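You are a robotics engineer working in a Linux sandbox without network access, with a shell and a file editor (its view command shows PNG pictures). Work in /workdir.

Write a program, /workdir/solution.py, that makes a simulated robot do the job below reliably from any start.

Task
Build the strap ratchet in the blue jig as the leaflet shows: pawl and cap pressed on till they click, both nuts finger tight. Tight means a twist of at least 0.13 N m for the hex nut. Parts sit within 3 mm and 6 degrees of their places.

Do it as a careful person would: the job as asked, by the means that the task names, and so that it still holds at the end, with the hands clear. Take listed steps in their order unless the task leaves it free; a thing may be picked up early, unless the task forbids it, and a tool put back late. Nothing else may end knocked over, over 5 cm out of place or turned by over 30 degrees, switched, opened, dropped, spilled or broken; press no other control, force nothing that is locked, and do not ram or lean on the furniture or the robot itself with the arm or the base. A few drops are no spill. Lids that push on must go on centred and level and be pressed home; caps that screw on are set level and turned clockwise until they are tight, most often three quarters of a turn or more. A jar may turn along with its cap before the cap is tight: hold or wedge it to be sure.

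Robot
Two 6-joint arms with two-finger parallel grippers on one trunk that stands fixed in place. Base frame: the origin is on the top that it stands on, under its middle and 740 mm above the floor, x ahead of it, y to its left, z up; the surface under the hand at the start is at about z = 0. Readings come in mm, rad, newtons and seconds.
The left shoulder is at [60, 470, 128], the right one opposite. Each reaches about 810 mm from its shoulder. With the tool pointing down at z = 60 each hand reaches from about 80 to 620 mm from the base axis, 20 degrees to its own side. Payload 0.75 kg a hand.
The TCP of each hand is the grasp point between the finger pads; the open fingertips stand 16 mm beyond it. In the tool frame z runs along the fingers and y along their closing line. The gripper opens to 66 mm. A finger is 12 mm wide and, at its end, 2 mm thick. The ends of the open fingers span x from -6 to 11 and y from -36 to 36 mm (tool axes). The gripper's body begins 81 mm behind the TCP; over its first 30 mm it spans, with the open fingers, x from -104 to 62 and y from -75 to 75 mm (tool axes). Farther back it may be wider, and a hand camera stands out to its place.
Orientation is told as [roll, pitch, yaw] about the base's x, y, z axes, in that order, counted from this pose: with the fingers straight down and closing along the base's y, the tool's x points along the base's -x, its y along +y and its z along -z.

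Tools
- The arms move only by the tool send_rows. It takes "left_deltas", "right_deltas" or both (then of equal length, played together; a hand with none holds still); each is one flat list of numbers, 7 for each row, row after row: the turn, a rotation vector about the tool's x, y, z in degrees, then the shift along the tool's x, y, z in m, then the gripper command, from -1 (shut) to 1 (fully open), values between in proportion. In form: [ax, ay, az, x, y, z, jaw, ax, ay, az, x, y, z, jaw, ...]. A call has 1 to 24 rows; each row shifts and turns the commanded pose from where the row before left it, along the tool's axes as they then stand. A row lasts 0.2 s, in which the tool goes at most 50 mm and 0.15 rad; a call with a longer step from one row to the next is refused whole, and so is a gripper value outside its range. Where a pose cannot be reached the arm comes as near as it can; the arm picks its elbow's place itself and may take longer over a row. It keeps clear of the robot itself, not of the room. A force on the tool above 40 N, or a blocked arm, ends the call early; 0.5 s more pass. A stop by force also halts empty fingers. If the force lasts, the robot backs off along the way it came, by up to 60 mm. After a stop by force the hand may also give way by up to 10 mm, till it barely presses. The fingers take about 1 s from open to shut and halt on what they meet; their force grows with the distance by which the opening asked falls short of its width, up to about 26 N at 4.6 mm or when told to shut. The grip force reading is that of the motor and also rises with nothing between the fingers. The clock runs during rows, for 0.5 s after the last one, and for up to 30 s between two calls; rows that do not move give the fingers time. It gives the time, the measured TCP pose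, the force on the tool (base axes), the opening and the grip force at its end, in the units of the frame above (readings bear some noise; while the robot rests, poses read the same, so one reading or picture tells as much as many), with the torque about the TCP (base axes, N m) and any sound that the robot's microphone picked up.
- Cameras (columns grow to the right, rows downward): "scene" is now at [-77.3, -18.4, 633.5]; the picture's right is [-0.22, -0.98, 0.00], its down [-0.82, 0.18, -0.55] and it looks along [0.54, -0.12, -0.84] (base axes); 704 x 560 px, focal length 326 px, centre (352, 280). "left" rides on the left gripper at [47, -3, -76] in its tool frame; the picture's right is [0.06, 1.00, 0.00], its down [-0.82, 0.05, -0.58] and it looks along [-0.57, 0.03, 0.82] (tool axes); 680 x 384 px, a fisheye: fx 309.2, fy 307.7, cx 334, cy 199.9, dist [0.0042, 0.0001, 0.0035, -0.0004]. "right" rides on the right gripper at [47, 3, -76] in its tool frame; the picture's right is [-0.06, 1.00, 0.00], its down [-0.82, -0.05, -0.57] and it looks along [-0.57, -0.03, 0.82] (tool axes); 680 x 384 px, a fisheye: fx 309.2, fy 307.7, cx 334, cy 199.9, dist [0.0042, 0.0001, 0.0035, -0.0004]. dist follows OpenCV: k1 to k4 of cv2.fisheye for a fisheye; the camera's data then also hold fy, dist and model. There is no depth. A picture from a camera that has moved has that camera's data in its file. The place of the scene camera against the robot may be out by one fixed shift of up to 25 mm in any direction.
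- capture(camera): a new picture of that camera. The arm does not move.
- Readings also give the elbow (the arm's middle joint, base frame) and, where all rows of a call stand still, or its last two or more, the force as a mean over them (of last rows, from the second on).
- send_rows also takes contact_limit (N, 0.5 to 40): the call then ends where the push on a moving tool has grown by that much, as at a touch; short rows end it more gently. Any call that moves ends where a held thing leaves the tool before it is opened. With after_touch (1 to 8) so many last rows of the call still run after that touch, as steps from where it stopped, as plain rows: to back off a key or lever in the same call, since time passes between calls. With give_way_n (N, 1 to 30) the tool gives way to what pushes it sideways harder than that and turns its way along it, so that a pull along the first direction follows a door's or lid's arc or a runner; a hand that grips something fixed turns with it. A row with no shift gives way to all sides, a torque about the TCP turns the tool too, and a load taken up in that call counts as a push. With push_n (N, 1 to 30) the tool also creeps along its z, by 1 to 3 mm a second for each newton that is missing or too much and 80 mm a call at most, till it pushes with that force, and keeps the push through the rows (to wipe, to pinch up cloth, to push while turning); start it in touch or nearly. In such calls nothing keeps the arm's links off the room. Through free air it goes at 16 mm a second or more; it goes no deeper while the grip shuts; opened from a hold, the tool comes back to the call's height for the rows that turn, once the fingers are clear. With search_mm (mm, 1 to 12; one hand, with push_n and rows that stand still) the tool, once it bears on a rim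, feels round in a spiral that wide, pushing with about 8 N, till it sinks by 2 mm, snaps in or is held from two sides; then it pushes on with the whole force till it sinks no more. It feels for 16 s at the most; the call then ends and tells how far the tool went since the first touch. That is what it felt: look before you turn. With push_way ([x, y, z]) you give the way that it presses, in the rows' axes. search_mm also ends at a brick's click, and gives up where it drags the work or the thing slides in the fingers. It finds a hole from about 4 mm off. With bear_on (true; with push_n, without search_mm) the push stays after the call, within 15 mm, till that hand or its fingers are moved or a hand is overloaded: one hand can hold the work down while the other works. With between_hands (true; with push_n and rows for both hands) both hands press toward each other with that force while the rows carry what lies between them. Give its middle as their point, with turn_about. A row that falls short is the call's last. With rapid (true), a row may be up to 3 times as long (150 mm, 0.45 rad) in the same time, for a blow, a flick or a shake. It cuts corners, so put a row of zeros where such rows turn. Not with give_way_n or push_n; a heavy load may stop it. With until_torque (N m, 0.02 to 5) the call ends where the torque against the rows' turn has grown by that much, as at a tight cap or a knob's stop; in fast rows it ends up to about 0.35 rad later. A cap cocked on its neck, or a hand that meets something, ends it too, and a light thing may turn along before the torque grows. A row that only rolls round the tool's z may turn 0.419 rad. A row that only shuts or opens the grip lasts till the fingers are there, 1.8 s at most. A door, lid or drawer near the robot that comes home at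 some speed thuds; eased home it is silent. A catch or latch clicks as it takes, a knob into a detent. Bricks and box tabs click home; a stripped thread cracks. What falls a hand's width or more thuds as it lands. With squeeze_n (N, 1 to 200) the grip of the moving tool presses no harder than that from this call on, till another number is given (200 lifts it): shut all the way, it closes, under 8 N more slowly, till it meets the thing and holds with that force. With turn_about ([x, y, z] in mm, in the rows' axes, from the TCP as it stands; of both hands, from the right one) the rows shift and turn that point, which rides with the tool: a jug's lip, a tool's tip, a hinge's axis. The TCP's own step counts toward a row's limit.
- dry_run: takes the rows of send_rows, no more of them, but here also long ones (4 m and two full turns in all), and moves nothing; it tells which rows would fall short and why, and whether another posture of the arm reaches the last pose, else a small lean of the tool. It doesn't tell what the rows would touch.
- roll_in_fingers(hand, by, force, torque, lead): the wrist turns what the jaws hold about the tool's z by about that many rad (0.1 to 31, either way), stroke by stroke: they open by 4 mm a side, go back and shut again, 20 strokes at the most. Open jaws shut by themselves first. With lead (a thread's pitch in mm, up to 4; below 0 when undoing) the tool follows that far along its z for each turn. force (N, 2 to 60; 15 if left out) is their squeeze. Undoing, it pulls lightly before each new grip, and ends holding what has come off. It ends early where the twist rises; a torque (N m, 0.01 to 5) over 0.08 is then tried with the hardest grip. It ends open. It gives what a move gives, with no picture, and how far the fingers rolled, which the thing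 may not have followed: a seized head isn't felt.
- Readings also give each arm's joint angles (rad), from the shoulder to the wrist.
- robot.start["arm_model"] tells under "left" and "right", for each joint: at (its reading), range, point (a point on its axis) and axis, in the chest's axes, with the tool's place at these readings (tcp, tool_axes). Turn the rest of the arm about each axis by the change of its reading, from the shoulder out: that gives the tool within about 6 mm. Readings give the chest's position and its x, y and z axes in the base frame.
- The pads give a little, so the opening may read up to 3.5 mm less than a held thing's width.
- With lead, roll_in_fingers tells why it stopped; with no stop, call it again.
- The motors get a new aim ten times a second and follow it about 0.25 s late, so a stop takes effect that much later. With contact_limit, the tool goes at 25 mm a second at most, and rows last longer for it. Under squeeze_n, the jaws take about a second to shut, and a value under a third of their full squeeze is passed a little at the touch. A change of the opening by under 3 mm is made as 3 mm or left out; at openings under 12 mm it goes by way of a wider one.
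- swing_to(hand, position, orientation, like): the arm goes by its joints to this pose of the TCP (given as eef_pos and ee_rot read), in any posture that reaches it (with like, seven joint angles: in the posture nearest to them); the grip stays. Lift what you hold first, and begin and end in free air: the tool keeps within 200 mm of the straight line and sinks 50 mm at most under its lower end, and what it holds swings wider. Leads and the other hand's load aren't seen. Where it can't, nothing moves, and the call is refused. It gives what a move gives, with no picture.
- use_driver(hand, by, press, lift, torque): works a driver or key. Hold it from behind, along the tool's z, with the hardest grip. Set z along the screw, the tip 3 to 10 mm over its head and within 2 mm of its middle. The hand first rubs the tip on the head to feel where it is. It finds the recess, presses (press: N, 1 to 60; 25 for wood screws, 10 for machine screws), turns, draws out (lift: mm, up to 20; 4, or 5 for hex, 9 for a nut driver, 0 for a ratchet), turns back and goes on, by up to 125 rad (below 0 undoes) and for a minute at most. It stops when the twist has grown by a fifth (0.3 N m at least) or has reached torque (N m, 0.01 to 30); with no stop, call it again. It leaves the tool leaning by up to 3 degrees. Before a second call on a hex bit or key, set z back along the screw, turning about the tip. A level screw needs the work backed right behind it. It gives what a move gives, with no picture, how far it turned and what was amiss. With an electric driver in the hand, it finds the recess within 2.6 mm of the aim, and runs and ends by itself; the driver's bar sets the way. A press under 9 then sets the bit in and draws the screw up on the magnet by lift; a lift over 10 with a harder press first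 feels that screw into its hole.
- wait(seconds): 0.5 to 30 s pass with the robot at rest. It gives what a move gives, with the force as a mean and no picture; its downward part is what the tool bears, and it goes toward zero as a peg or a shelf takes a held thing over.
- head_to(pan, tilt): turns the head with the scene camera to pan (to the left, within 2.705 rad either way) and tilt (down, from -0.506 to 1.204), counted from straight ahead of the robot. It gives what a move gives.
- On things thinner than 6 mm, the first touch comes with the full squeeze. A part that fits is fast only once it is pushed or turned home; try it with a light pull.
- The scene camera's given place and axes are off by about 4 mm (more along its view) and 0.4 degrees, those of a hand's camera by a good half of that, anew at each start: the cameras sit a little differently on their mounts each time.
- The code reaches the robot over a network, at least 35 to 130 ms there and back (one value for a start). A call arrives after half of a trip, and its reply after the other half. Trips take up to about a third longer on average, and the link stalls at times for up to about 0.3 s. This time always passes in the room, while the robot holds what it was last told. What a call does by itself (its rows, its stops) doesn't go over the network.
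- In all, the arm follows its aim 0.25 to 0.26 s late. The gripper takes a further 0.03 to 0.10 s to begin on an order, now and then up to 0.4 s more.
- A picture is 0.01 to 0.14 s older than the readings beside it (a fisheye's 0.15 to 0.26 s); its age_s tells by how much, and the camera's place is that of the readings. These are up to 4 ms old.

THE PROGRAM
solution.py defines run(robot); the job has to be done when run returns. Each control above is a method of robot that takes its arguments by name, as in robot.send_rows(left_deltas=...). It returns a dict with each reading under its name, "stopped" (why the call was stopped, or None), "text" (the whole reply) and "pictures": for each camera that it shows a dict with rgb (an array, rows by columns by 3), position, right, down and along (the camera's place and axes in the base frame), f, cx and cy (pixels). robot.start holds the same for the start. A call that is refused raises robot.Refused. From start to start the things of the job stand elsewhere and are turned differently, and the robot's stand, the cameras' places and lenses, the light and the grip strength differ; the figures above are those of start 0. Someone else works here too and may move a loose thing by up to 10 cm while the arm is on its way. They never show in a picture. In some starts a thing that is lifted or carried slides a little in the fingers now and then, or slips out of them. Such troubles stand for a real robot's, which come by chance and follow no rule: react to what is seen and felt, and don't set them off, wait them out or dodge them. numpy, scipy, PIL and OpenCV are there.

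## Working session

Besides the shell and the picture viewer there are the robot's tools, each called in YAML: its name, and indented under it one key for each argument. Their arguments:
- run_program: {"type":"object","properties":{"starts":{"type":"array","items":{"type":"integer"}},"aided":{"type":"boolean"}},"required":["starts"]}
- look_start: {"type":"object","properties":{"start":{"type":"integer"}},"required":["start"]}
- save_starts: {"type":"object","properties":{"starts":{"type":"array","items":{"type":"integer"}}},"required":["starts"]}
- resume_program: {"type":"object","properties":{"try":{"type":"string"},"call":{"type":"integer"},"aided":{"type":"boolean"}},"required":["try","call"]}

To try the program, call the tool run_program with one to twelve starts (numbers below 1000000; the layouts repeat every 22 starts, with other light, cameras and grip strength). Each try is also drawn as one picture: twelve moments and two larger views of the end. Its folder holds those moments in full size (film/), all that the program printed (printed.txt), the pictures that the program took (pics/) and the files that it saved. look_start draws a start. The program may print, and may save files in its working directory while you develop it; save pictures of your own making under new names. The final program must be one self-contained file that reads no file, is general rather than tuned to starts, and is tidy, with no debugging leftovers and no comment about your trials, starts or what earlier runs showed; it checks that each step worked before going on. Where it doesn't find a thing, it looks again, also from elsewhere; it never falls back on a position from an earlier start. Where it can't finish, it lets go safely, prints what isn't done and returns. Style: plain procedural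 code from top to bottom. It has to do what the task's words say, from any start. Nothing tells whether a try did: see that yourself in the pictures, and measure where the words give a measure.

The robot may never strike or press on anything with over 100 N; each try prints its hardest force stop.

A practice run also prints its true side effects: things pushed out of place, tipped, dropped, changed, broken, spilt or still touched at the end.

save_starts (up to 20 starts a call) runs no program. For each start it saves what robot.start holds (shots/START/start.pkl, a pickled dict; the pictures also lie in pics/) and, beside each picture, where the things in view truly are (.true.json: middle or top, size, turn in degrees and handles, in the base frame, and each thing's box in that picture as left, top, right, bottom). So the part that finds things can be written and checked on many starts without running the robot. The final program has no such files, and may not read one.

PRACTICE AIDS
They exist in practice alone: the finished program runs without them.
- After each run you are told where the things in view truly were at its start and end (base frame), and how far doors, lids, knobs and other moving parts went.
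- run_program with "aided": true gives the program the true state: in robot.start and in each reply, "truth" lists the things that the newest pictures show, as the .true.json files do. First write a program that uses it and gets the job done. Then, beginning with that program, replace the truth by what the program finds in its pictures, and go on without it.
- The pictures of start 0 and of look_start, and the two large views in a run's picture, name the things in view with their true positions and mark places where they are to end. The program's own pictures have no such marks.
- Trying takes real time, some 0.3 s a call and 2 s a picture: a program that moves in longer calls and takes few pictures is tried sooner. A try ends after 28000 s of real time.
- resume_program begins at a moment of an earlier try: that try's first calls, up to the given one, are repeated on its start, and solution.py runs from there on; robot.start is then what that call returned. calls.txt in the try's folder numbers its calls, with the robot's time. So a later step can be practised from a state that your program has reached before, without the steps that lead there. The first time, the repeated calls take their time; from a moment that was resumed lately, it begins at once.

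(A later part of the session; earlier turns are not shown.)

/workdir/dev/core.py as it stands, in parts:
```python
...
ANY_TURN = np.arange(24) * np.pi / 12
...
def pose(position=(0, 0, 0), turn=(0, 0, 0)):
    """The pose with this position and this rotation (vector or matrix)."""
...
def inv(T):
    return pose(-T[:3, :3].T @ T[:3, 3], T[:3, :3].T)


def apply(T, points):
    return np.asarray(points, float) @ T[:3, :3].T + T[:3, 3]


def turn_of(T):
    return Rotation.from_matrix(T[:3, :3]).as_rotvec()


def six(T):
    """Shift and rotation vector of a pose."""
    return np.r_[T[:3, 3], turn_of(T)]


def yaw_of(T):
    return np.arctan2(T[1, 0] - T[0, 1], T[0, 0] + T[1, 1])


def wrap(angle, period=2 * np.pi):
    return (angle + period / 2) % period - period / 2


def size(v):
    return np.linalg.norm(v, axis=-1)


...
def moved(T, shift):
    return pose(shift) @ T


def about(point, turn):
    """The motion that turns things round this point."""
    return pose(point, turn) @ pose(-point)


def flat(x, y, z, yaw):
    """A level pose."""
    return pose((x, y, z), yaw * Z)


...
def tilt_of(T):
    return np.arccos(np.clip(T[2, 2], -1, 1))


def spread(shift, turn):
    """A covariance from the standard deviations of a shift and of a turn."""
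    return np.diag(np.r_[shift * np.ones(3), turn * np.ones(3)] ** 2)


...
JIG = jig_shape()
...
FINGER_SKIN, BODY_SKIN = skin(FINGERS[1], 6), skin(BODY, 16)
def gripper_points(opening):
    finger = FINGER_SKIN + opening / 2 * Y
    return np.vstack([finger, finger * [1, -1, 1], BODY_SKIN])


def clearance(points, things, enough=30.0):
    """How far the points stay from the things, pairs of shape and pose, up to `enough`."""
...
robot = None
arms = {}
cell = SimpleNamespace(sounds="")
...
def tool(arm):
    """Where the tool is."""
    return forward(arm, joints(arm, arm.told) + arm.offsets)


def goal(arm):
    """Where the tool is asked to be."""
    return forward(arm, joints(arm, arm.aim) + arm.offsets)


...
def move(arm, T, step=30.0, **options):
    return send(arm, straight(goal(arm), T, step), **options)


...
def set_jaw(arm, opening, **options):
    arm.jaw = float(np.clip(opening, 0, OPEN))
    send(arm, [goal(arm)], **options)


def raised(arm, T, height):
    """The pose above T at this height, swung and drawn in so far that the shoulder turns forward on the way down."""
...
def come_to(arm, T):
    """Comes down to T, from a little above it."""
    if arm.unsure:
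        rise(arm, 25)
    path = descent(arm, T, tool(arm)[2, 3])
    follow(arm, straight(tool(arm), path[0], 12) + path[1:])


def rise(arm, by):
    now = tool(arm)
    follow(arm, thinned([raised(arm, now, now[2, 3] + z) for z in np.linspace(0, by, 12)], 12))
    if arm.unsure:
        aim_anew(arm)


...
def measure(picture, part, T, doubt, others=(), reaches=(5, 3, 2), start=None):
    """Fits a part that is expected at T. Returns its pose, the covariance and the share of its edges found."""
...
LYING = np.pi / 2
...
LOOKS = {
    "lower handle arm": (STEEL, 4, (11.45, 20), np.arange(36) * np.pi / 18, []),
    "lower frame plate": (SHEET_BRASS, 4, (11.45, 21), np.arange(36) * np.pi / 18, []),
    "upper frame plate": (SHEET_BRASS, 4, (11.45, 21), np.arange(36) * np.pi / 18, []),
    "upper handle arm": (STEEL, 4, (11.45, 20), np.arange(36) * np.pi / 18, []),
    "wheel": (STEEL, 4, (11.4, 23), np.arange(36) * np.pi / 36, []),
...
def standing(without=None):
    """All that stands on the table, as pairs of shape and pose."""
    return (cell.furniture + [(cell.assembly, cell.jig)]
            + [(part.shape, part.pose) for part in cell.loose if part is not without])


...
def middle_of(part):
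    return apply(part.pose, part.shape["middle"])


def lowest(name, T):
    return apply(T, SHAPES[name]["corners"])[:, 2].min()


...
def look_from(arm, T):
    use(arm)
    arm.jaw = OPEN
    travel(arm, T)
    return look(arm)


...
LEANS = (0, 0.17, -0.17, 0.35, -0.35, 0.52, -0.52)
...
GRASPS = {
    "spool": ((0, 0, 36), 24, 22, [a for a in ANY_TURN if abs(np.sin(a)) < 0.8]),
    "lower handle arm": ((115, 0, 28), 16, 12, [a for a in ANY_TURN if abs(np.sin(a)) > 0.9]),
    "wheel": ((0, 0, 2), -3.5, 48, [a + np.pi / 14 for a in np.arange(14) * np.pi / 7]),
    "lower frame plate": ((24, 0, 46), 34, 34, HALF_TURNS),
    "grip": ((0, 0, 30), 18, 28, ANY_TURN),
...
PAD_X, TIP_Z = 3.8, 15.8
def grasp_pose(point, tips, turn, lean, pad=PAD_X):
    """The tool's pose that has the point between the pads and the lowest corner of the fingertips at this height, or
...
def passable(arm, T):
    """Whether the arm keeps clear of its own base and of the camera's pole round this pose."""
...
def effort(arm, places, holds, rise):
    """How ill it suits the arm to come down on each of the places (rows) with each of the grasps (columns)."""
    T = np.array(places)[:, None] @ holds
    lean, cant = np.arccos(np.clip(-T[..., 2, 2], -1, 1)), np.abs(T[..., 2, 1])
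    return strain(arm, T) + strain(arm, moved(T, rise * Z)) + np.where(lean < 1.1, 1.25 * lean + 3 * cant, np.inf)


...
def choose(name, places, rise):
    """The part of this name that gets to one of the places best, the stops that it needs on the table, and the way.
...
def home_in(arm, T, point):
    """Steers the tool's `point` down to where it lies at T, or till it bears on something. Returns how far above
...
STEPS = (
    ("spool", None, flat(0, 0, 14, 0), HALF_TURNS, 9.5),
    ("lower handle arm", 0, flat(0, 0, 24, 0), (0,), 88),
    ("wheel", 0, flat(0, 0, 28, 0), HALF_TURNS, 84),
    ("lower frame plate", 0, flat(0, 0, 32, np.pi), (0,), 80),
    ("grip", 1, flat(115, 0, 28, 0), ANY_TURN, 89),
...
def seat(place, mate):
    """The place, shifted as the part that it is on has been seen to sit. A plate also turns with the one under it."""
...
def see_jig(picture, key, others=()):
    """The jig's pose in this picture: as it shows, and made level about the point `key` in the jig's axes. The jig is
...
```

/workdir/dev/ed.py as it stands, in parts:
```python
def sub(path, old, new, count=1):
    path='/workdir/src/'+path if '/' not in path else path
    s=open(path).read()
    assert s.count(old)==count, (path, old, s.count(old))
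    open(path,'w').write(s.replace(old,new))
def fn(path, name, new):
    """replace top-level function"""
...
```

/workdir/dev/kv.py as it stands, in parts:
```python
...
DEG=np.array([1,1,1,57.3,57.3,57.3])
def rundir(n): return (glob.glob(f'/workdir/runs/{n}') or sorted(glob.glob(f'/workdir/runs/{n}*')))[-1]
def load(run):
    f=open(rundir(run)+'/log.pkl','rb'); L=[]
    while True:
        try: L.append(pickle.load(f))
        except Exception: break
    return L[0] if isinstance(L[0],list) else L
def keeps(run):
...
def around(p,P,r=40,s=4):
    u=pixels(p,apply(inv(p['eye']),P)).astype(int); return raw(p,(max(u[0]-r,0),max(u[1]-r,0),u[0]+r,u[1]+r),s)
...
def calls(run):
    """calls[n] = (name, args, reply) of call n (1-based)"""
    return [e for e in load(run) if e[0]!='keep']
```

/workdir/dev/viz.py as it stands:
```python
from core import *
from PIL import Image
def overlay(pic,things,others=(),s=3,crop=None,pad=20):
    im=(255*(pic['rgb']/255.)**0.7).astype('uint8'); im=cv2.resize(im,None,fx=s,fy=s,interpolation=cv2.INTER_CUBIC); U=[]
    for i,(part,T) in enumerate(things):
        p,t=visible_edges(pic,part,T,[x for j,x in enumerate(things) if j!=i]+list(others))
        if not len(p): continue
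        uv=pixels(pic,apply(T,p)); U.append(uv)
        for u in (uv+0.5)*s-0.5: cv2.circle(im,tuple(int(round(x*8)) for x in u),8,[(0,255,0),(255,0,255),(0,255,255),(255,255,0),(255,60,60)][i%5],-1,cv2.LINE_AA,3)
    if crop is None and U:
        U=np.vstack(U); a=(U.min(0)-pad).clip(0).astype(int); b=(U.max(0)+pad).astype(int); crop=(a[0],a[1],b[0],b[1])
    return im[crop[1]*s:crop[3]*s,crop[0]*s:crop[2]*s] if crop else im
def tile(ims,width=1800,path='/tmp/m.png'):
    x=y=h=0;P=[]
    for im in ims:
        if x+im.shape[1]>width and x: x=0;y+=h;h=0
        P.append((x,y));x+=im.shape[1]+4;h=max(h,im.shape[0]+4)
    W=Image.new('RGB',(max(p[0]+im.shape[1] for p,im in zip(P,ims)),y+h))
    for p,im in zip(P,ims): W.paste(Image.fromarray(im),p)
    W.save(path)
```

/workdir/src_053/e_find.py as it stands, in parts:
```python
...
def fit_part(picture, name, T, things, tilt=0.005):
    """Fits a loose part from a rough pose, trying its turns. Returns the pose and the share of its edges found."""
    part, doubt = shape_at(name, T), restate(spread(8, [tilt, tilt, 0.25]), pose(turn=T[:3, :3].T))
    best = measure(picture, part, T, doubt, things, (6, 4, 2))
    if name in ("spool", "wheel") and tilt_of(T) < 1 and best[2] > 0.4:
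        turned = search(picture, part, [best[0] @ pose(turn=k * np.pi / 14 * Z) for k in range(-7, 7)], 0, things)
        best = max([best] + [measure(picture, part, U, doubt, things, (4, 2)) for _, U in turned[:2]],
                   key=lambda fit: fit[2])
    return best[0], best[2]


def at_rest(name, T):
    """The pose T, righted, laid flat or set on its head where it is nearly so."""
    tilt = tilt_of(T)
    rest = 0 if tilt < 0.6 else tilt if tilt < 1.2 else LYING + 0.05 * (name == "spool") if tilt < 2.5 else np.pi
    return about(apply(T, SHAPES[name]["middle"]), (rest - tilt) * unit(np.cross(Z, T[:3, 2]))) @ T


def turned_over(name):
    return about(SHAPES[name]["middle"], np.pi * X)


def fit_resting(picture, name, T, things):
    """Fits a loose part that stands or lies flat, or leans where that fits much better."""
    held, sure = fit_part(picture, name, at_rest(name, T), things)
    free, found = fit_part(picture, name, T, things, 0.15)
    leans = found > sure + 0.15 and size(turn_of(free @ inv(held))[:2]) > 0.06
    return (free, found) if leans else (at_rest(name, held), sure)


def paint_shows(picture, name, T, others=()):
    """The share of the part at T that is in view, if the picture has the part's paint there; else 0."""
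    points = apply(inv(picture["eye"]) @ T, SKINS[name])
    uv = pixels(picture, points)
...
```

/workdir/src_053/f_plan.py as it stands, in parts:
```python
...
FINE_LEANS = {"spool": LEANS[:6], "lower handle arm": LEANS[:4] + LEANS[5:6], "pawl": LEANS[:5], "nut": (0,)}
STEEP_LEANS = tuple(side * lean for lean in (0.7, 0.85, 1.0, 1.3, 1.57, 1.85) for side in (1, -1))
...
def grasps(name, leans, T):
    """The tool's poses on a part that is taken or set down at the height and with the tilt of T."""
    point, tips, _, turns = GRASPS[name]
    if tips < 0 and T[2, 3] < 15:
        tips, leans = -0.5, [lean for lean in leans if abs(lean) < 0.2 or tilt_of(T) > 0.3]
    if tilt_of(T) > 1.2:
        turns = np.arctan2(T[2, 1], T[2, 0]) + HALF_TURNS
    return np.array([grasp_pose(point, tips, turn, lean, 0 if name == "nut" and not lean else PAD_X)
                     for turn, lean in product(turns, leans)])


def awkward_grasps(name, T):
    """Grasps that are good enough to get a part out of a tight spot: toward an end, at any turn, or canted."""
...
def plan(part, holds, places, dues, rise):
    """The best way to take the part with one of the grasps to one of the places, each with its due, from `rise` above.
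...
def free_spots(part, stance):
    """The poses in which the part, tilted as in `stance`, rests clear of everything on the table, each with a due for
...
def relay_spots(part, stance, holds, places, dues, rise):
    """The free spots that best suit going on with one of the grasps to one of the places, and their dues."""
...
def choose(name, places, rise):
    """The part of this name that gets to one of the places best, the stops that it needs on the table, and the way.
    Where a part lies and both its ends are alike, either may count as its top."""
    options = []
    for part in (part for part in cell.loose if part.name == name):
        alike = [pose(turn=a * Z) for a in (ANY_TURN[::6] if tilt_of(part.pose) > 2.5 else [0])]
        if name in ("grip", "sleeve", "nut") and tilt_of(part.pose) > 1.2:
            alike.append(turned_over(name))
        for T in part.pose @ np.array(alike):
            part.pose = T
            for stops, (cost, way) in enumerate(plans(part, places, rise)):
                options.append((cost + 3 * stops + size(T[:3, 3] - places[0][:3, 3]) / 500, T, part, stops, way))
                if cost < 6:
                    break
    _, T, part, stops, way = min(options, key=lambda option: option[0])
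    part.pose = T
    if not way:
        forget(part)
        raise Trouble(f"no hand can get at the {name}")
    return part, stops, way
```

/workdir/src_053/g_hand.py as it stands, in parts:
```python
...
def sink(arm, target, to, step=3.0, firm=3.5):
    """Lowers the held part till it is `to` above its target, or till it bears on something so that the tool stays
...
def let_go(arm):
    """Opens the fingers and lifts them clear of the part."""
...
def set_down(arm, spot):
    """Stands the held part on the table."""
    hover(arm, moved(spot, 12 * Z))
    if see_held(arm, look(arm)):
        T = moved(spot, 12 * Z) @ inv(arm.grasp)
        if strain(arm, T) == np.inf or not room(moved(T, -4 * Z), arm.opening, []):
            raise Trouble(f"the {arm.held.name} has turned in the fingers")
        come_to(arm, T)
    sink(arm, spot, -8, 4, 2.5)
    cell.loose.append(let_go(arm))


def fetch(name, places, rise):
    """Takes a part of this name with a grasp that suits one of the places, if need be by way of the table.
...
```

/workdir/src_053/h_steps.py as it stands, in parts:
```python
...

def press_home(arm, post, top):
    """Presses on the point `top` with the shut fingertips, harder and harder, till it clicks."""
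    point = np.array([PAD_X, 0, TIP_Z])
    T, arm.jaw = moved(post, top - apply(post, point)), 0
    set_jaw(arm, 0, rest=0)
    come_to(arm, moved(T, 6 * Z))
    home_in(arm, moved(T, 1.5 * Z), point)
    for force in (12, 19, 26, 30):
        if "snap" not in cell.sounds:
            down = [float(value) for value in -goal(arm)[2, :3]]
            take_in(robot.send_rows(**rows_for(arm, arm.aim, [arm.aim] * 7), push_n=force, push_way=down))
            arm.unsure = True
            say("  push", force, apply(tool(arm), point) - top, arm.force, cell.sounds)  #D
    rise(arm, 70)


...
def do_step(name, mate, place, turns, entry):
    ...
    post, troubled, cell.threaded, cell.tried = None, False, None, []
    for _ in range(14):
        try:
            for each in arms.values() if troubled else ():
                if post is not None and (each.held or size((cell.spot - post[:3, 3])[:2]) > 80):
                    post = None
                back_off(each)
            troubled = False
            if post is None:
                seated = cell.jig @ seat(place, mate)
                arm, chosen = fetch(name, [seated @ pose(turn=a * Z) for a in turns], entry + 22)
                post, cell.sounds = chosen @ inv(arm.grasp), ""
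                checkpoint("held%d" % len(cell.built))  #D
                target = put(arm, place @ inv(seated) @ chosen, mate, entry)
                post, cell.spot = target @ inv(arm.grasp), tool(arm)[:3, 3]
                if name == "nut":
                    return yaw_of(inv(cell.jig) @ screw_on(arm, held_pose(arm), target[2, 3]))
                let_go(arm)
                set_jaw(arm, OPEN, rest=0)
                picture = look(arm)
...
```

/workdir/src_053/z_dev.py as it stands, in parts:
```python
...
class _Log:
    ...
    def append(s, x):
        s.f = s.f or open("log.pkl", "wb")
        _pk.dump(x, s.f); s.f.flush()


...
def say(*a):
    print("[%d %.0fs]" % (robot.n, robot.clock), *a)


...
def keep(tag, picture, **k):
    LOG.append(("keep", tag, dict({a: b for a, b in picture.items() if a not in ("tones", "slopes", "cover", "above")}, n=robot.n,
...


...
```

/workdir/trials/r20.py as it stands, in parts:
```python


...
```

```bash
cd /workdir/dev && cat > t_y2.py <<'E'
from kv import *
import os,re
for run in sys.argv[1:]:
    d=rundir(run); C=calls(run)
    L={}
    for m in re.finditer(r'^\[(\d+) \d+s\] (.*)$',open(d+'/log.txt').read(),re.M): L.setdefault(int(m.group(1)),m.group(2))
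    last=None; print(run)
    for n,c in enumerate(C):
        tr=c[2].get('truth') or ()
        sp=[t for t in tr if t['name']=='slotted spool']
        if sp and abs(sp[0]['centre'][2]-65)<2 or sp and abs(sp[0]['centre'][2]-63.5)<3:
            y=round(float(np.degrees(wrap(np.radians(sp[0]['yaw']+90),np.pi))))
            w=[(t['name'][:7],round(float(np.degrees(wrap(np.radians(t['yaw']+90),np.pi))))) for t in tr if size(np.array(t['centre'][:2])-sp[0]['centre'][:2])<70 and t['name'][:7] in('toothed','lower h','lower f','upper f','upper h')]
            if y!=last: print('  ',n,y,sp[0]['centre'],[x[1] for x in w],L.get(n,'')[:50])
            last=y
E
python3 t_y2.py 047_start8 047_start13 047_start20 | cut -c1-170
```

```text
047_start8
   145 -1 [350.0, -100.0, 65.0] []    sink [-0.02  0.09  0.36  0.68  0.92  0.17] pull
   585 -2 [350.0, -100.0, 65.0] [0, -1, 0, 0, 0, 0] 
   758 -3 [350.0, -100.0, 65.0] [0, 0, -1, -1, 0, 0]    lead 14 [-0.83  0.2  11.99  0.18  0.98 -0.11] p
   820 -4 [350.0, -100.0, 65.0] [0, -1, -1, -1, 0, 0] 
   821 -5 [350.0, -100.0, 65.0] [0, -1, -1, -1, -1, 0] 
047_start13
   116 0 [350.0, 50.0, 66.0] [] 
   148 2 [350.0, 49.0, 65.0] [0]    sink [1.52 1.16 1.04 0.26 0.81 0.09] pull [ 0.3
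   183 1 [351.0, 50.0, 65.0] [0, 0]    sink [ 1.   -0.24  0.23  0.63  0.54  0.32] pull
   207 4 [350.0, 50.0, 65.0] [0, 0, 0]    sink [-0.57  1.04 52.11  1.39 -0.58  0.34] pull
   487 5 [351.0, 51.0, 65.0] [1, 0, 0, 0, 0, 1]   push 12 [1.96 3.2  1.7 ] [ 3.3 -1.1 16. ] snap
   525 4 [350.0, 50.0, 65.0] [1, 0, 0, 0, 1, 0]   push 19 [ 0.39 -0.56 -1.15] [ 2.7 -4.3 23.2] sna
   607 5 [350.0, 50.0, 65.0] [0, -1, 0, 0, 0, -1]   stroke True q5 2.59 w 18.1 tq 0.07 height 1.8 ti
   613 6 [351.0, 50.0, 65.0] [-1, 0, 0, 0, 0, -1]   stroke False q5 2.29 w 18.3 tq -0.11 height 0.1 
   623 5 [351.0, 50.0, 65.0] [-1, 0, 0, 0, 1, -2] 
047_start20
   164 1 [350.0, 0.0, 65.0] []    sink [-0.62  0.45  0.71  0.32  0.98 -0.06] pull
   169 2 [351.0, 1.0, 65.0] []    sink [ 0.75 -0.9   0.21  0.04  0.48 -0.05] pull
   544 3 [351.0, 0.0, 65.0] [0, 0, 0, 0]    sink [-1.43 -0.56  2.54  0.67 -1.92 -0.13] pull
   646 4 [351.0, -1.0, 65.0] [0, 0, 0, -1, -1, 0]   push 19 [ 1.16 -2.61  1.04] [ 1.4 -2.1 22.6] 
   785 5 [350.0, 0.0, 65.0] [0, 0, 0, 0, -1, 0]    again [-1.68  0.31 26.93  0.04 -0.17 -0.06] pul
   935 4 [350.0, 0.0, 65.0] [0, 1, -1, -2, 0, 1]   stroke False q5 0.15 w 18.0 tq -0.25 height 1.7 
```

```bash
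cd /workdir/dev && cat > t_y3.py <<'E'
from kv import *
import os,re
core.say=lambda *a:None; core.keep=lambda *a,**k:None; core.DEG=DEG
def spool_turn(p,ck):
    cell.__dict__.update(ck['cell'].__dict__)
    part,T=cell.built[0]
    jig=see_jig(p,np.array([0,0,112.]))[0]
    others=[(JIG,jig)]+[(o,jig@U) for o,U in cell.built[1:]]
    top=dict(part,edges=part['edges'][part['edges'][:,2]>90])
    T=jig@flat(*T[:3,3],0)
    fits=[measure(p,top,T@pose(turn=a*Z),spread([1,1,1],[0.003,0.003,0.1]),others,(5,3,2)) for a in (0,0.07,-0.07)]
    U,cov,found=max(fits,key=lambda f:f[2])
    return np.degrees(yaw_of(inv(jig)@U)),found,np.degrees(np.sqrt(cov[5,5])),U,[round(np.degrees(yaw_of(inv(jig)@f[0])),1) for f in fits]
if __name__=='__main__':
  ims=[]
  for d in sorted(glob.glob('/workdir/runs/'+sys.argv[1])):
    run=os.path.basename(d)
    if not os.path.exists(d+'/ck_built9.pkl'): continue
    C=calls(run); K=keeps(run); out=[]
    def true(n):
        for c in C[n::-1]:
            for t in c[2].get('truth') or ():
                if t['name']=='slotted spool': return round(float(np.degrees(wrap(np.radians(t['yaw']+90),np.pi))))
    for tag,k in (('built upper frame plate',7),('built wheel',8),('built upper handle arm',9)):
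        ck=pickle.load(open(d+'/ck_built%d.pkl'%k,'rb'))
        p=[p for p in K if p['tag']==tag and p['n']<=ck['n']][-1]
        y,f,sd,U,ys=spool_turn(p,ck)
        out.append('%5.1f (%.2f %.1f) %s'%(y,f,sd,true(p['n'])))
        if k==9: ims.append(around(p,apply(U,(0,0,98)),45,3))
    print('%-12s'%run,' | '.join(out))
  viz.tile(ims[:12],4)
E
python3 t_y3.py '04[67]_*' 2>&1 | tail -20; python3 t_y3.py '053_*' 2>&1 | tail -20
```

```text
046_start13   -0.2 (0.87 0.7) 0 |  -0.9 (0.94 0.5) 0 |  -0.6 (0.91 1.1) 0
046_start14    0.1 (0.90 0.8) 0 |  -0.2 (0.97 0.5) 0 |   7.6 (0.85 2.1) 0
Traceback (most recent call last):
  File "/workdir/dev/t_y3.py", line 29, in <module>
    if k==9: ims.append(around(p,apply(U,(0,0,98)),45,3))
                        ~~~~~~^^^^^^^^^^^^^^^^^^^^^^^^^^
  File "/workdir/dev/kv.py", line 42, in around
    u=pixels(p,apply(inv(p['eye']),P)).astype(int); return raw(p,(max(u[0]-r,0),max(u[1]-r,0),u[0]+r,u[1]+r),s)
                                                           ~~~^^^^^^^^^^^^^^^^^^^^^^^^^^^^^^^^^^^^^^^^^^^^^^^^^
  File "/workdir/dev/kv.py", line 28, in raw
    def raw(p,crop=(0,0,680,384),s=2): return ov(p,[],s,crop)
                                              ~~^^^^^^^^^^^^^
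  File "/workdir/dev/kv.py", line 27, in ov
    cv2.putText(im,label or f"{p.get('n')} {p.get('tag')}",(3,14),0,0.5,(255,255,0),1); return im
    ~~~~~~~~~~~^^^^^^^^^^^^^^^^^^^^^^^^^^^^^^^^^^^^^^^^^^^^^^^^^^^^^^^^^^^^^^^^^^^^^^^
cv2.error: OpenCV(4.12.0) :-1: error: (-5:Bad argument) in function 'putText'
> Overload resolution failed:
>  - Layout of the output array img is incompatible with cv::Mat
>  - Expected Ptr<cv::UMat> for argument 'img'

053_start51    4.0 (0.90 0.7) None |   3.3 (0.83 0.6) None |   2.0 (0.00 5.7) None
Traceback (most recent call last):
  File "/workdir/dev/t_y3.py", line 29, in <module>
    if k==9: ims.append(around(p,apply(U,(0,0,98)),45,3))
                        ~~~~~~^^^^^^^^^^^^^^^^^^^^^^^^^^
  File "/workdir/dev/kv.py", line 42, in around
    u=pixels(p,apply(inv(p['eye']),P)).astype(int); return raw(p,(max(u[0]-r,0),max(u[1]-r,0),u[0]+r,u[1]+r),s)
                                                           ~~~^^^^^^^^^^^^^^^^^^^^^^^^^^^^^^^^^^^^^^^^^^^^^^^^^
  File "/workdir/dev/kv.py", line 28, in raw
    def raw(p,crop=(0,0,680,384),s=2): return ov(p,[],s,crop)
                                              ~~^^^^^^^^^^^^^
  File "/workdir/dev/kv.py", line 27, in ov
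    cv2.putText(im,label or f"{p.get('n')} {p.get('tag')}",(3,14),0,0.5,(255,255,0),1); return im
    ~~~~~~~~~~~^^^^^^^^^^^^^^^^^^^^^^^^^^^^^^^^^^^^^^^^^^^^^^^^^^^^^^^^^^^^^^^^^^^^^^^
cv2.error: OpenCV(4.12.0) :-1: error: (-5:Bad argument) in function 'putText'
> Overload resolution failed:
>  - Layout of the output array img is incompatible with cv::Mat
>  - Expected Ptr<cv::UMat> for argument 'img'
```

```bash
cd /workdir/dev && sed -i 's/if k==9: ims.append/if k==8 and f>0: ims.append/' t_y3.py && python3 t_y3.py '04[67]_*' 2>&1 | tail -20; python3 t_y3.py '053_*' 2>&1 | tail -20
```

```text
046_start12    1.3 (0.92 0.8) 2 |   1.1 (0.97 0.5) 1 |  -0.0 (0.00 5.7) 1
046_start13   -0.2 (0.87 0.7) 0 |  -0.9 (0.94 0.5) 0 |  -0.6 (0.91 1.1) 0
046_start14    0.1 (0.90 0.8) 0 |  -0.2 (0.97 0.5) 0 |   7.6 (0.85 2.1) 0
046_start16    0.6 (0.91 0.9) 0 |   0.1 (0.95 0.7) 1 |  -0.0 (0.00 5.7) 1
046_start3    -0.1 (0.91 0.8) 0 |  -0.4 (0.82 0.6) 0 |  -0.7 (0.92 1.3) 0
046_start38    0.2 (0.87 0.9) 0 |  -0.3 (0.86 0.7) 0 |  -0.0 (0.96 1.0) 0
046_start41   -0.0 (0.95 0.7) 0 |  -1.2 (0.90 0.5) -1 |   0.0 (0.00 5.7) -1
046_start9     1.0 (0.87 0.9) 0 |  -0.1 (0.87 0.6) 0 |   0.0 (0.00 5.7) 0
047_start11    0.2 (0.95 0.9) 0 |  -0.4 (0.99 0.6) 0 |   0.0 (0.00 5.7) 0
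047_start13    3.9 (0.91 0.7) 4 |   4.1 (0.91 0.6) 4 |   0.0 (0.00 5.7) 4
047_start17    1.6 (0.95 0.7) 2 |   2.2 (0.89 0.6) 3 |  -0.0 (0.00 5.7) 3
047_start20    2.7 (0.95 0.7) 3 |   2.3 (0.97 0.6) 3 |  -0.0 (0.00 5.7) 3
047_start3    -0.2 (0.89 0.8) 0 |  -0.9 (0.87 0.6) 0 |   0.0 (0.00 5.7) 0
047_start50   -0.9 (0.93 0.9) 0 |  -0.8 (0.87 0.6) -1 |  -0.0 (0.00 5.7) -1
047_start8    -1.3 (0.83 0.8) -1 |  -1.5 (0.92 0.8) -1 |  -1.3 (0.67 0.9) -1
047_start9     0.0 (0.85 0.9) 0 |   0.1 (0.91 0.6) 0 |  -0.0 (0.00 5.7) 0
053_start51    4.0 (0.90 0.7) None |   3.3 (0.83 0.6) None |   2.0 (0.00 5.7) None
053_start53    1.4 (0.95 0.7) None |   5.6 (0.97 0.6) None |   0.0 (0.00 5.7) None
053_start54    0.5 (0.92 0.8) None |   0.4 (0.93 0.7) None |  -0.0 (0.00 5.7) None
053_start55   -0.5 (0.96 0.7) None |  -0.5 (0.93 0.6) None |  -0.0 (0.00 5.7) None
053_start56    1.5 (0.90 0.7) None |   1.1 (0.92 0.6) None |  -0.0 (0.00 5.7) None
053_start57    2.3 (0.91 0.7) None |   1.6 (0.90 0.5) None |   0.0 (0.00 5.7) None
053_start58   -1.6 (0.89 0.8) None |  -1.9 (0.93 0.5) None |  -1.3 (0.88 3.3) None
053_start59    0.7 (0.84 1.1) None |   1.1 (0.87 0.7) None |   0.0 (0.00 5.7) None
053_start60   -0.1 (0.94 0.7) None |  -0.4 (0.85 0.7) None |  -0.0 (0.00 5.7) None
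053_start61   -0.2 (0.89 1.1) None |   0.4 (0.94 0.6) None |   0.0 (0.00 5.7) None
053_start62    1.0 (1.00 1.4) None |   0.9 (0.82 0.7) None |   0.6 (0.76 0.7) None
```

```bash
cd /workdir/dev && cat > e1.py <<'E'
import sys; sys.path.insert(0,'/workdir/dev')
from ed import *
sub('h_steps.py','''def press_home(arm, post, top):''','''def straighten_spool():
    """Turns the spool by its top till its slot lies along the jig. It creeps round as parts are pushed over it."""
    part, place = cell.built[0]
    top, place = dict(part, edges=part["edges"][part["edges"][:, 2] > 90]), flat(*place[:3, 3], 0)
    holds = np.array([grasp_pose((0, 0, 94), 90, turn, lean) for turn, lean in product(GRASPS["spool"][3], LEANS)])
    ways = [(cost + tool(arm)[1, 3] * arm.side / 2000, arm, G) for arm in arms.values()
            for cost, G in zip(effort(arm, [cell.jig @ place], holds, 35)[0], holds)]
    _, arm, G = next(way for way in sorted(ways, key=lambda way: way[0]) if passable(way[1], cell.jig @ place @ way[2]))
    for _ in range(4):
        picture = look_from(arm, raised(arm, cell.jig @ place @ G, 160))
        jig = see_jig(picture, 112 * Z)[1]
        others = [(JIG, jig)] + [(other, jig @ U) for other, U in cell.built[1:]]
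        fits = [measure(picture, top, jig @ place @ pose(turn=a * Z), spread(1, [0.003, 0.003, 0.1]), others)
                for a in (0, 0.08, -0.08)]
        T, _, found = max(fits, key=lambda fit: fit[2])
        turn = yaw_of(inv(jig) @ T)
        say("spool turn %.1f found %.2f" % (57.3 * turn, found), six(inv(jig @ place) @ T) * DEG, [t["yaw"] for t in robot.truth or () if "slotted" in t["name"]]); keep("spool", picture, T=T, name="spool")  #D
        if found < 0.65 or abs(turn) < 0.025:
            return
        T, arm.jaw = flat(*T[:2, 3], (jig @ place)[2, 3], yaw_of(T)), 34
        come_to(arm, moved(T @ G, 4 * Z))
        if home_in(arm, T @ G, np.array([PAD_X, 0, 10])) < 3:
            set_jaw(arm, 0)
            move(arm, about(T[:3, 3], -turn * Z) @ goal(arm))
            say("  turned", arm.opening, six(inv(T @ G) @ tool(arm)) * DEG)  #D
            set_jaw(arm, 34)
        rise(arm, 35)


def press_home(arm, post, top):''')
sub('h_steps.py','''            if post is None:
                seated =''','''            if post is None:
                if name == "cap":
                    straighten_spool()
                seated =''')
E
cat ed.py; python3 e1.py; grep -n "checkpoint built9" ../runs/053_start53/log.txt ../runs/053_start51/log.txt ../runs/047_start13/log.txt ../runs/047_start20/log.txt
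```

```text
def sub(path, old, new, count=1):
    path='/workdir/src/'+path if '/' not in path else path
    s=open(path).read()
    assert s.count(old)==count, (path, old, s.count(old))
    open(path,'w').write(s.replace(old,new))
def fn(path, name, new):
    """replace top-level function"""
    import re
    path='/workdir/src/'+path
    s=open(path).read()
    m=re.search(r'^def %s\(.*?(?=^\S|\Z)'%name, s, re.S|re.M) if False else None
    i=s.index('def %s('%name); j=i+4
    m=re.search(r'\n\n+(?=\S)', s[j:])
    end=j+m.start()+1 if m else len(s)
    open(path,'w').write(s[:i]+new.strip('\n')+'\n'+s[end:] if new.strip() else s[:i]+s[end:].lstrip('\n'))
../runs/053_start53/log.txt:311:[433 760s] checkpoint built9
../runs/053_start51/log.txt:358:[506 818s] checkpoint built9
../runs/047_start13/log.txt:331:[445 730s] checkpoint built9
../runs/047_start20/log.txt:433:[618 1136s] checkpoint built9
```

```bash
cd /workdir/dev && cat > e2.py <<'E'
import sys; sys.path.insert(0,'/workdir/dev')
from ed import *
sub('h_steps.py','''    _, arm, G = next(way for way in sorted(ways, key=lambda way: way[0]) if passable(way[1], cell.jig @ place @ way[2]))
''','''    _, arm, G = min(ways, key=lambda way: way[0])
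''')
E
python3 e2.py; cd ..; python3 dev/mkres.py 053_start53:433:built9:1 053_start51:506:built9:1 047_start13:445:built9:1 && ./mk.sh /workdir/trials/r20.py && python3 dev/names.py solution.py; cat dev/t_w1.py
```

```text
{760.3: ('053_start53', 433, 'built9', 1, False), 818.3: ('053_start51', 506, 'built9', 1, False), 730.4: ('047_start13', 445, 'built9', 1, False)}
unused ['_os', 'final_run']
from kv import *
import core
core.say=print
run='053_start52'
d=pickle.load(open(f'/workdir/runs/{run}/ck_built2.pkl','rb')); cell.__dict__.update(d['cell'].__dict__)
cell.loose=[q for q in cell.loose if not(q.name=='wheel' and q.pose[1,3]>-400)]
part=SHAPES['wheel']
for p in keeps(run):
    if p['tag']=='hint' and p['n']>250:
        for flip in (0,1):
            G=[pose((409,-229,9),(a,b,0))@pose(turn=c*Z)@pose(turn=flip*np.pi*X)@pose(-2*Z) for a in (-.3,0,.3) for b in (-.3,0,.3) for c in np.arange(36)*np.pi/36]
            F=[measure(p,part,U,spread(8,0.15),standing(),(6,4,2)) for _,U in search(p,part,G,24,standing())[:8]]
            T,_,f=max(F,key=lambda x:x[2]); print(p['n'],flip,'%.2f'%f,'tilt %.0f'%(57.3*tilt_of(T)),apply(T,2*Z),T[:3,2],'like %.2f'%likeness(p,'wheel',T,f),'clear %.1f'%clearance(apply(T, SKINS['wheel']), [(JIG, cell.jig)], 0))
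```

resume_program:
  try: "053_start53"
  call: 433
  aided: true

```text
start 53: the program ran to its end; ended at 836 s after 56 calls; force stops 0; side effects: none; picture: runs/054_start53/film.png
truly, at the start (base frame, mm): slotted spool middle [539.0, -345.0, 49.0], turned -111.0 degrees; lower handle arm middle [422.0, 292.0, 67.0], turned -70.0 degrees; toothed wheel middle [350.0, -240.0, 23.0], turned -90.0 degrees; lower frame plate middle [353.0, 262.0, 59.0], turned -70.0 degrees; spacer sleeve middle [453.0, -141.0, 27.0], turned -99.0 degrees; handle grip middle [117.0, -341.0, 35.0], turned -94.0 degrees; upper frame plate middle [282.0, 237.0, 28.0], turned -70.0 degrees; toothed wheel middle [350.0, -340.0, 23.0], turned -90.0 degrees; upper handle arm middle [210.0, 216.0, 23.0], turned -70.0 degrees; locking pawl middle [231.0, -39.0, 7.0], turned -32.0 degrees; spool cap middle [226.0, -467.0, 7.0], turned -59.0 degrees; hex nut middle [114.0, -172.0, 6.0], turned 70.0 degrees; hex nut middle [179.0, 74.0, 6.0], turned -93.0 degrees; plate rest middle [319.0, 253.0, 11.0], turned -70.0 degrees; ratchet parts board middle [350.0, -300.0, 14.0], turned -90.0 degrees; leaflet middle [627.0, -16.0, 133.0], turned -86.0 degrees
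truly, at the end (base frame, mm): slotted spool middle [350.0, 0.0, 65.0], turned -90.0 degrees; lower handle arm middle [351.0, -55.0, 72.0], turned -90.0 degrees; toothed wheel middle [350.0, 0.0, 32.0], turned -89.0 degrees; lower frame plate middle [351.0, 47.0, 72.0], turned -90.0 degrees; spacer sleeve middle [352.0, 101.0, 65.0], turned -83.0 degrees; handle grip middle [351.0, -115.0, 65.0], turned -75.0 degrees; upper frame plate middle [350.0, 47.0, 99.0], turned -90.0 degrees; toothed wheel middle [350.0, 0.0, 98.0], turned -87.0 degrees; upper handle arm middle [350.0, -55.0, 102.0], turned -90.0 degrees; locking pawl middle [231.0, -39.0, 7.0], turned -32.0 degrees; spool cap middle [350.0, 0.0, 112.0], turned -146.0 degrees; hex nut middle [114.0, -172.0, 6.0], turned 70.0 degrees; hex nut middle [179.0, 74.0, 6.0], turned -93.0 degrees; leaflet middle [627.0, -16.0, 133.0], turned -86.0 degrees; plate rest middle [319.0, 253.0, 11.0], turned -70.0 degrees; ratchet parts board middle [350.0, -300.0, 14.0], turned -90.0 degrees
0.39 -0.05  0.15  0.  ]
[489 836s]    paint 0.9262865090403338
[489 836s] checkpoint built10
[489 836s] end wall 96 cpu 9 rss 167
```

```bash
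cd /workdir && head -24 runs/054_start53/log.txt | cut -c1-170
```

```text
[435 764s]   jig found 0.80 [0.49 1.07 1.   0.   0.   0.04]
[435 764s] spool turn 6.0 found 0.83 [-0.13  0.2  -0.59 -0.02 -0.    5.97] [-84.0]
[436 766s]    down [ 2.3  -0.52  6.18] lag -0.6
[437 768s]    down [ 0.7   0.85 -1.39] lag -3.1
[438 769s]    down [-0.32  1.21 -1.78] lag -3.6
[439 770s]    down [-0.32  1.11 -1.88] lag -4.1
[441 772s]   turned 21.3 [0.98 0.25 1.66 2.62 1.2  5.43]
[445 777s]   jig found 0.83 [0.55 0.82 1.24 0.   0.   0.04]
[445 777s] spool turn 0.4 found 0.79 [ 0.06  0.23 -0.8  -0.01  0.01  0.43] [-90.0]
[453 777s] ===== cap stops 0 right from [ 231. -467.    6.] tilt 0 lean 20 turn 0 to [350.   3. 105.] [0.94 0.7  1.05 0.23 1.12 2.43]
[457 790s] seen cap found 1.00 tilt 0 [-1.2  -0.37  1.13  0.    0.   -0.01]
[458 793s]    down [0.68 0.58 5.12] lag 0.2
[459 794s]    down [-1.    0.72 -0.64] lag -0.5
[460 795s]    down [-0.14  0.51 -1.26] lag -0.8
[461 797s] closed 29.9 short -1.3
[463 798s]   held found 1.00 [0.   0.2  0.81 0.02 0.25 0.05] w 29.9 rounds 0
[463 798s] checkpoint held9
[466 806s]   held found 0.97 [-0.08  0.01 -0.07  0.03 -0.04  0.05] w 29.9 rounds 0
[468 808s]   held found 0.97 [ 0.02  0.   -0.04 -0.   -0.28 -0.  ] w 29.9 rounds 0
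[468 808s]   jig found 0.87 [0.64 1.23 0.91 0.   0.   0.34]
[468 808s]   mate found 0.00 [-0. -0. -0. -0. -0.  0.]
[469 810s]    lead 13 [-0.24 -0.44 12.71  0.37 -1.07 -0.35] pull [ 3.1 -0.3  4.6]
[470 811s]    lead 12 [ 1.41  1.35  9.97  0.84 -1.55 -0.  ] pull [1.8 1.  6.1]
[471 813s]    lead 12 [ 0.46  0.24 10.26  0.47 -1.37  0.01] pull [1.6 1.4 6.3]
```

```bash
cd /workdir/dev && cat > e3.py <<'E'
import sys; sys.path.insert(0,'/workdir/dev')
from ed import *
sub('h_steps.py','grasp_pose((0, 0, 94), 90, turn, lean)','grasp_pose((0, 0, 94), 91, turn, lean)')
sub('e_find.py','''    if name in ("spool", "wheel") and tilt_of(T) < 1 and best[2] > 0.4:''','''    if name in ("spool", "wheel") and abs(T[2, 2]) > 0.5 and best[2] > 0.4:''')
fn('e_find.py','fit_resting','''
def fit_resting(picture, name, T, things):
    """Fits a loose part that stands or lies flat, or leans where that fits much better. A wheel may lie either way."""
    fits = []
    for U in [T] + [T @ turned_over(name)] * (name == "wheel"):
        held, sure = fit_part(picture, name, at_rest(name, U), things)
        free, found = fit_part(picture, name, U, things, 0.15)
        leans = found > sure + 0.15 and size(turn_of(free @ inv(held))[:2]) > 0.06
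        fits.append((free, found) if leans else (at_rest(name, held), sure))
    return max(fits, key=lambda fit: fit[1] + 0.05 * (fit[0][2, 2] > 0))
''')
E
python3 e3.py; cd ..; ./mk.sh /workdir/trials/t16.py; cd dev; cat > t_w2.py <<'E'
from kv import *
import os
core.say=lambda *a:None; core.keep=lambda *a,**k:None; core.DEG=DEG
for d in sorted(glob.glob('/workdir/runs/'+sys.argv[1])):
    run=os.path.basename(d)
    if not os.path.exists(d+'/ck_survey.pkl'): continue
    cell.__dict__.update(pickle.load(open(d+'/ck_survey.pkl','rb'))['cell'].__dict__); out=[]
    for p in keeps(run):
        if p['tag']=='seen wheel':
            T=p['T']; things=[(JIG,cell.jig)]
            a=fit_part(p,'wheel',T,things)[1]
            b=max(fit_part(p,'wheel',T@turned_over('wheel'),things,t)[1] for t in (0.005,0.15))
            out.append('%.2f/%.2f'%(a,b))
    print('%-12s'%run,' '.join(out))
E
python3 t_w2.py '053_*'; python3 t_w2.py '04[456]_*'
```

```text
053_start51  0.98/0.64 0.98/0.62 0.89/0.59 0.99/0.64 0.94/0.64
053_start52  0.97/0.60
053_start53  0.91/0.58 0.96/0.60 0.93/0.54
053_start54  0.96/0.59 0.93/0.58
053_start55  0.93/0.55 0.90/0.57
053_start56  0.83/0.56 0.88/0.58
053_start57  0.94/0.58 0.95/0.62
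053_start58  0.96/0.58 0.95/0.60 1.00/0.61 0.93/0.60
053_start59  0.96/0.60 0.95/0.58
053_start60  0.97/0.61 0.99/0.62
053_start61  0.94/0.58 0.92/0.61
053_start62  0.98/0.60 0.98/0.59
044_start2   0.92/0.60 0.92/0.64
044_start22  0.99/0.61 0.99/0.64
044_start25  0.87/0.54 0.98/0.62 0.79/0.56
044_start26  0.82/0.55 0.84/0.58
044_start28  0.84/0.54
044_start31  0.91/0.57 0.95/0.64
044_start32  0.97/0.56 0.94/0.61
044_start33  0.78/0.55 0.82/0.58
044_start35  0.92/0.61 0.89/0.60
044_start36  0.94/0.54 0.97/0.61 0.95/0.62 0.89/0.62
044_start38  0.92/0.57 0.92/0.58
045_start39  0.91/0.60 0.92/0.61
045_start40  0.92/0.56 0.92/0.61 0.99/0.68
045_start41  0.93/0.58 0.99/0.63 0.87/0.58
045_start42  0.93/0.57 0.89/0.62
045_start43  0.88/0.58 0.97/0.64 0.86/0.55
045_start44  0.96/0.59 0.96/0.57 0.97/0.63
045_start45  0.93/0.58 0.95/0.60
045_start46  0.84/0.63 0.83/0.60
045_start47  0.96/0.57 1.00/0.64 0.93/0.58
045_start48  0.96/0.61 0.97/0.64
045_start49  0.95/0.58 0.98/0.62 0.90/0.59
045_start50  0.81/0.62 0.78/0.57
046_start12  0.94/0.63 0.91/0.65
046_start13  0.92/0.60 0.92/0.56
046_start14  0.92/0.56 0.97/0.61 0.85/0.61
046_start16  0.99/0.64 0.97/0.61
046_start20  0.94/0.60
046_start3   0.80/0.47 0.96/0.62 0.81/0.59
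046_start37  0.98/0.60
046_start38  0.89/0.57 0.94/0.57
046_start41  0.90/0.61 0.97/0.62 0.87/0.56
046_start50  0.83/0.61
046_start8   0.96/0.56
046_start9   0.81/0.51 0.82/0.54
```

```bash
cd /workdir/dev && cat > e4.py <<'E'
import sys; sys.path.insert(0,'/workdir/dev')
from ed import *
sub('f_plan.py','''[lean for lean in leans if abs(lean) < 0.2 or tilt_of(T) > 0.3]''','''[lean for lean in leans if not 0.2 < abs(lean) < 0.6 or tilt_of(T) > 0.3]''')
fn('f_plan.py','plans','''
def toppling_spots(part):
    """Free spots at which the wheel stands on its rim so that it falls face up, and their dues."""
    spots, dues = free_spots(part, pose(turn=1.33 * X))
    some, things = np.argsort(dues)[:900], standing(part) + cell.stands
    some = [k for k in some if clearance(apply(spots[k], -25 * Z)[None] * [1, 1, 0], things, 50) > 45][:240] or some[:240]
    turns = np.array([pose(turn=k * np.pi / 7 * Z) for k in range(14)])
    return (spots[some][:, None] @ turns).reshape(-1, 4, 4), dues[some].repeat(14)


def plans(part, places, rise):
    """The best ways to take the part to one of the places: straight there, else to stand on the table first, else to
    lie or stand better on it before that. What is upside down is laid on its side first."""
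    name, tilt, dues = part.name, tilt_of(part.pose), np.zeros(len(places))
    leans, stance = FINE_LEANS.get(name, LEANS), pose(turn=part.pose[:3, :3] if tilt < 2.5 else LYING * Y)
    yield plan(part, grasps(name, leans, part.pose), places, dues, rise)
    spots, dues = relay_spots(part, np.eye(4), grasps(name, leans, np.eye(4)), places, dues, rise)
    holds = grasps(name, LEANS + STEEP_LEANS * int(tilt > 0.3), stance)
    yield plan(part, holds, spots, dues, 25)
    if name == "wheel" and tilt > 2.5:
        spots, dues = toppling_spots(part)
    elif tilt > 1.2:
        spots, dues = relay_spots(part, at_rest(name, stance), holds, spots, dues, 25)
    yield plan(part, awkward_grasps(name, part.pose), moved(spots, 6 * Z), dues, 25)
''')
sub('f_plan.py','''(ANY_TURN[::6] if tilt_of(part.pose) > 2.5 else [0])]''','''(ANY_TURN[::6] if name == "cap" and tilt_of(part.pose) > 2.5 else [0])]''')
sub('g_hand.py','''    sink(arm, spot, -8, 4, 2.5)
    cell.loose.append(let_go(arm))
''','''    sink(arm, spot, -8, 4, 2.5)
    part = let_go(arm)
    if LOOKS[part.name][4] or tilt_of(part.pose) < 1.2:
        cell.loose.append(part)
''')
sub('g_hand.py','''    """Stands the held part on the table."""''','''    """Sets the held part on the table. If it cannot rest that way, it has to be looked for again."""''')
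E
python3 e4.py; cd ..; ./mk.sh /workdir/trials/t16.py; cd dev; cat t_c3.py
```

```text
from kv import *
import core,time
core.say=print; core.passable=lambda arm,T: True
def case(run,ck,name,poses):
    d=pickle.load(open(f'/workdir/runs/{run}/ck_built{ck}.pkl','rb')); cell.__dict__.update(d['cell'].__dict__); arms.update(d['arms']); cell.tried=[]
    part=next(p for p in cell.loose if p.name==name); _,mate,place,turns,entry=STEPS[ck]
    places=[cell.jig@seat(place,mate)@pose(turn=a*Z) for a in turns]
    for P in poses:
        part.pose=P; t0=time.time(); out=[]
        if not any(p is part for p in cell.loose): cell.loose.append(part)
        try:
            for k in range(5):
                _,stops,(arm,G,to)=choose(name,places,entry+22)
                out.append('%d %s lean %.0f/%.0f->%s'%(stops,arm.hand[0],180-57.3*tilt_of(part.pose@G),180-57.3*tilt_of(to@G),to[:2,3].round()))
                if not stops: break
                part.pose=moved(at_rest(name,to),-lowest(name,at_rest(name,to))*Z)
        except Trouble as e: out.append(str(e))
        print(name,P[:2,3].round(),' | '.join(out),'%.0fs'%(time.time()-t0))
case('047_start9',9,'cap',[flat(x,y,0,a)@turned_over('cap') for x,y,a in ((345,-447,.3),(123,-47,1),(480,100,2),(560,-300,0))])
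case('047_start21',4,'grip',[flat(x,y,14,a)@pose(turn=LYING*Y)@pose(-35*Z) for x,y,a in ((623,-222,1.77),(600,-400,1.6),(500,-100,2.2))])
```

```bash
cd /workdir/dev && cat > t_c4.py <<'E'
from kv import *
import core,time
core.say=print; core.passable=lambda arm,T: True
def case(run,ck,name,poses):
    d=pickle.load(open(f'/workdir/runs/{run}/ck_built{ck}.pkl','rb')); cell.__dict__.update(d['cell'].__dict__); arms.update(d['arms']); cell.tried=[]
    part=next(p for p in cell.loose if p.name==name); _,mate,place,turns,entry=STEPS[ck]
    cell.loose=[p for p in cell.loose if p is part or p.name!=name]
    places=[cell.jig@seat(place,mate)@pose(turn=a*Z) for a in turns]
    for P in poses:
        part.pose=P; t0=time.time(); out=[]
        if not any(p is part for p in cell.loose): cell.loose.append(part)
        try:
            for k in range(5):
                _,stops,(arm,G,to)=choose(name,places,entry+22)
                out.append('%d %s lean %.0f/%.0f cant %.2f/%.2f ->%s'%(stops,arm.hand[0],180-57.3*tilt_of(part.pose@G),180-57.3*tilt_of(to@G),(part.pose@G)[2,1],(to@G)[2,1],to[:2,3].round()))
                if not stops: break
                part.pose=flat(*apply(to,-25*Z)[:2],0,yaw_of(to)) if tilt_of(to)>1 else moved(at_rest(name,to),-lowest(name,at_rest(name,to))*Z)
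        except Trouble as e: out.append(str(e))
        print(name,P[:2,3].round(),' | '.join(out),'%.0fs'%(time.time()-t0))
    print(cell.jig[:3,3])
case('053_start52',2,'wheel',[flat(x,y,0,a)@turned_over('wheel') for x,y,a in ((450,-240,.3),(200,-100,1),(480,100,2),(500,-350,0),(200,-250,0),(430,-50,1))]+[pose((409,-229,9),(0.28,0,0))@pose(-2*Z)@turned_over('wheel')])
E
python3 t_c4.py; python3 t_w1.py | head
```

```text
wheel [ 450. -240.] no hand can get at the wheel 4s
wheel [ 200. -100.] 2 r lean 49/55 cant 0.00/-0.00 ->[ 196. -173.] | 0 r lean -0/-0 cant 0.00/0.00 ->[ 349. -103.] 4s
wheel [480. 100.] 2 r lean 49/55 cant -0.00/0.00 ->[232.  -1.] | 0 r lean -0/-0 cant 0.00/0.00 ->[ 349. -103.] 4s
wheel [ 500. -350.] no hand can get at the wheel 4s
wheel [ 200. -250.] no hand can get at the wheel 4s
wheel [430. -50.] no hand can get at the wheel 4s
wheel [ 409. -230.] no hand can get at the wheel 4s
[ 348.63 -103.05    1.58]
301 0 0.62 tilt 16 [ 406.09 -232.68    9.9 ] [0.27 0.02 0.96] like 0.62 clear 0.0
301 1 0.93 tilt 164 [ 406.15 -232.63    9.65] [-0.28 -0.01 -0.96] like 0.93 clear 0.0
355 0 0.60 tilt 17 [ 405.83 -233.03   11.47] [ 0.29 -0.02  0.96] like 0.60 clear 0.0
355 1 0.94 tilt 163 [ 406.03 -232.97   10.4 ] [-0.29  0.01 -0.96] like 0.94 clear 0.0
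```

```bash
cd /workdir/dev && cat > t_c5.py <<'E'
from kv import *
import core,time
core.say=print; core.passable=lambda arm,T: True
d=pickle.load(open(f'/workdir/runs/053_start52/ck_built2.pkl','rb')); cell.__dict__.update(d['cell'].__dict__); arms.update(d['arms']); cell.tried=[]
for p in cell.loose: print(p.name,middle_of(p).round())
for s,T in cell.stands+cell.furniture[-1:]: print(T[:3,3].round(),57.3*yaw_of(T))
for lean in (0.52,-0.52,0.6,-0.6,0.7,-0.7,0.78,-.78,0.85,-0.85,1.0,-1.0):
    G=grasp_pose((0,0,2),-0.5,np.pi/2,lean)
    P=apply(G,gripper_points(60)); 
    out=[]
    for s in (1,-1):
        S=pose(turn=s*(np.pi-1.33)*X); S=moved(S,(6-lowest('wheel',S))*Z); T=S@G
        out.append('lean %.0f body %.0f'%(180-57.3*tilt_of(T),apply(T,BODY_SKIN)[:,2].min()))
    print(lean,'body %.1f'%apply(G,BODY_SKIN)[:,2].min(),'min %.1f'%P[:,2].min(),out)
E
python3 t_c5.py
```

```text
lower frame plate [325. 203.  60.]
upper frame plate [249. 211.  29.]
upper handle arm [175. 222.  23.]
wheel [ 387. -473.   27.]
wheel [ 369. -372.   26.]
sleeve [219. -87.  26.]
pawl [  41. -271.    8.]
cap [ 456. -149.    6.]
nut [470. -79.   8.]
grip [ 437. -573.   15.]
nut [ 242. -343.   11.]
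[ 379. -436.   -2.] -80.15592165999463
[292. 211.  -0.] -95.36638755691399
[632. -70.   0.] -87.00640854116931
0.52 body 45.1 min -1.4 ['lean 134 body -173', 'lean 74 body -42']
-0.52 body 42.8 min -1.3 ['lean 74 body -1', 'lean 134 body -178']
0.6 body 38.2 min -1.4 ['lean 138 body -181', 'lean 69 body -34']
-0.6 body 31.7 min -1.3 ['lean 69 body 3', 'lean 138 body -187']
0.7 body 29.2 min -1.4 ['lean 144 body -194', 'lean 64 body -20']
-0.7 body 17.5 min -1.3 ['lean 64 body 12', 'lean 144 body -199']
0.78 body 21.8 min -1.4 ['lean 148 body -203', 'lean 59 body -8']
-0.78 body 6.0 min -1.3 ['lean 59 body 19', 'lean 148 body -207']
0.85 body 15.2 min -1.4 ['lean 152 body -209', 'lean 55 body 2']
-0.85 body -4.1 min -4.1 ['lean 55 body 26', 'lean 152 body -213']
1.0 body 0.8 min -1.4 ['lean 161 body -219', 'lean 46 body 23']
-1.0 body -25.5 min -25.5 ['lean 46 body 40', 'lean 161 body -222']
```

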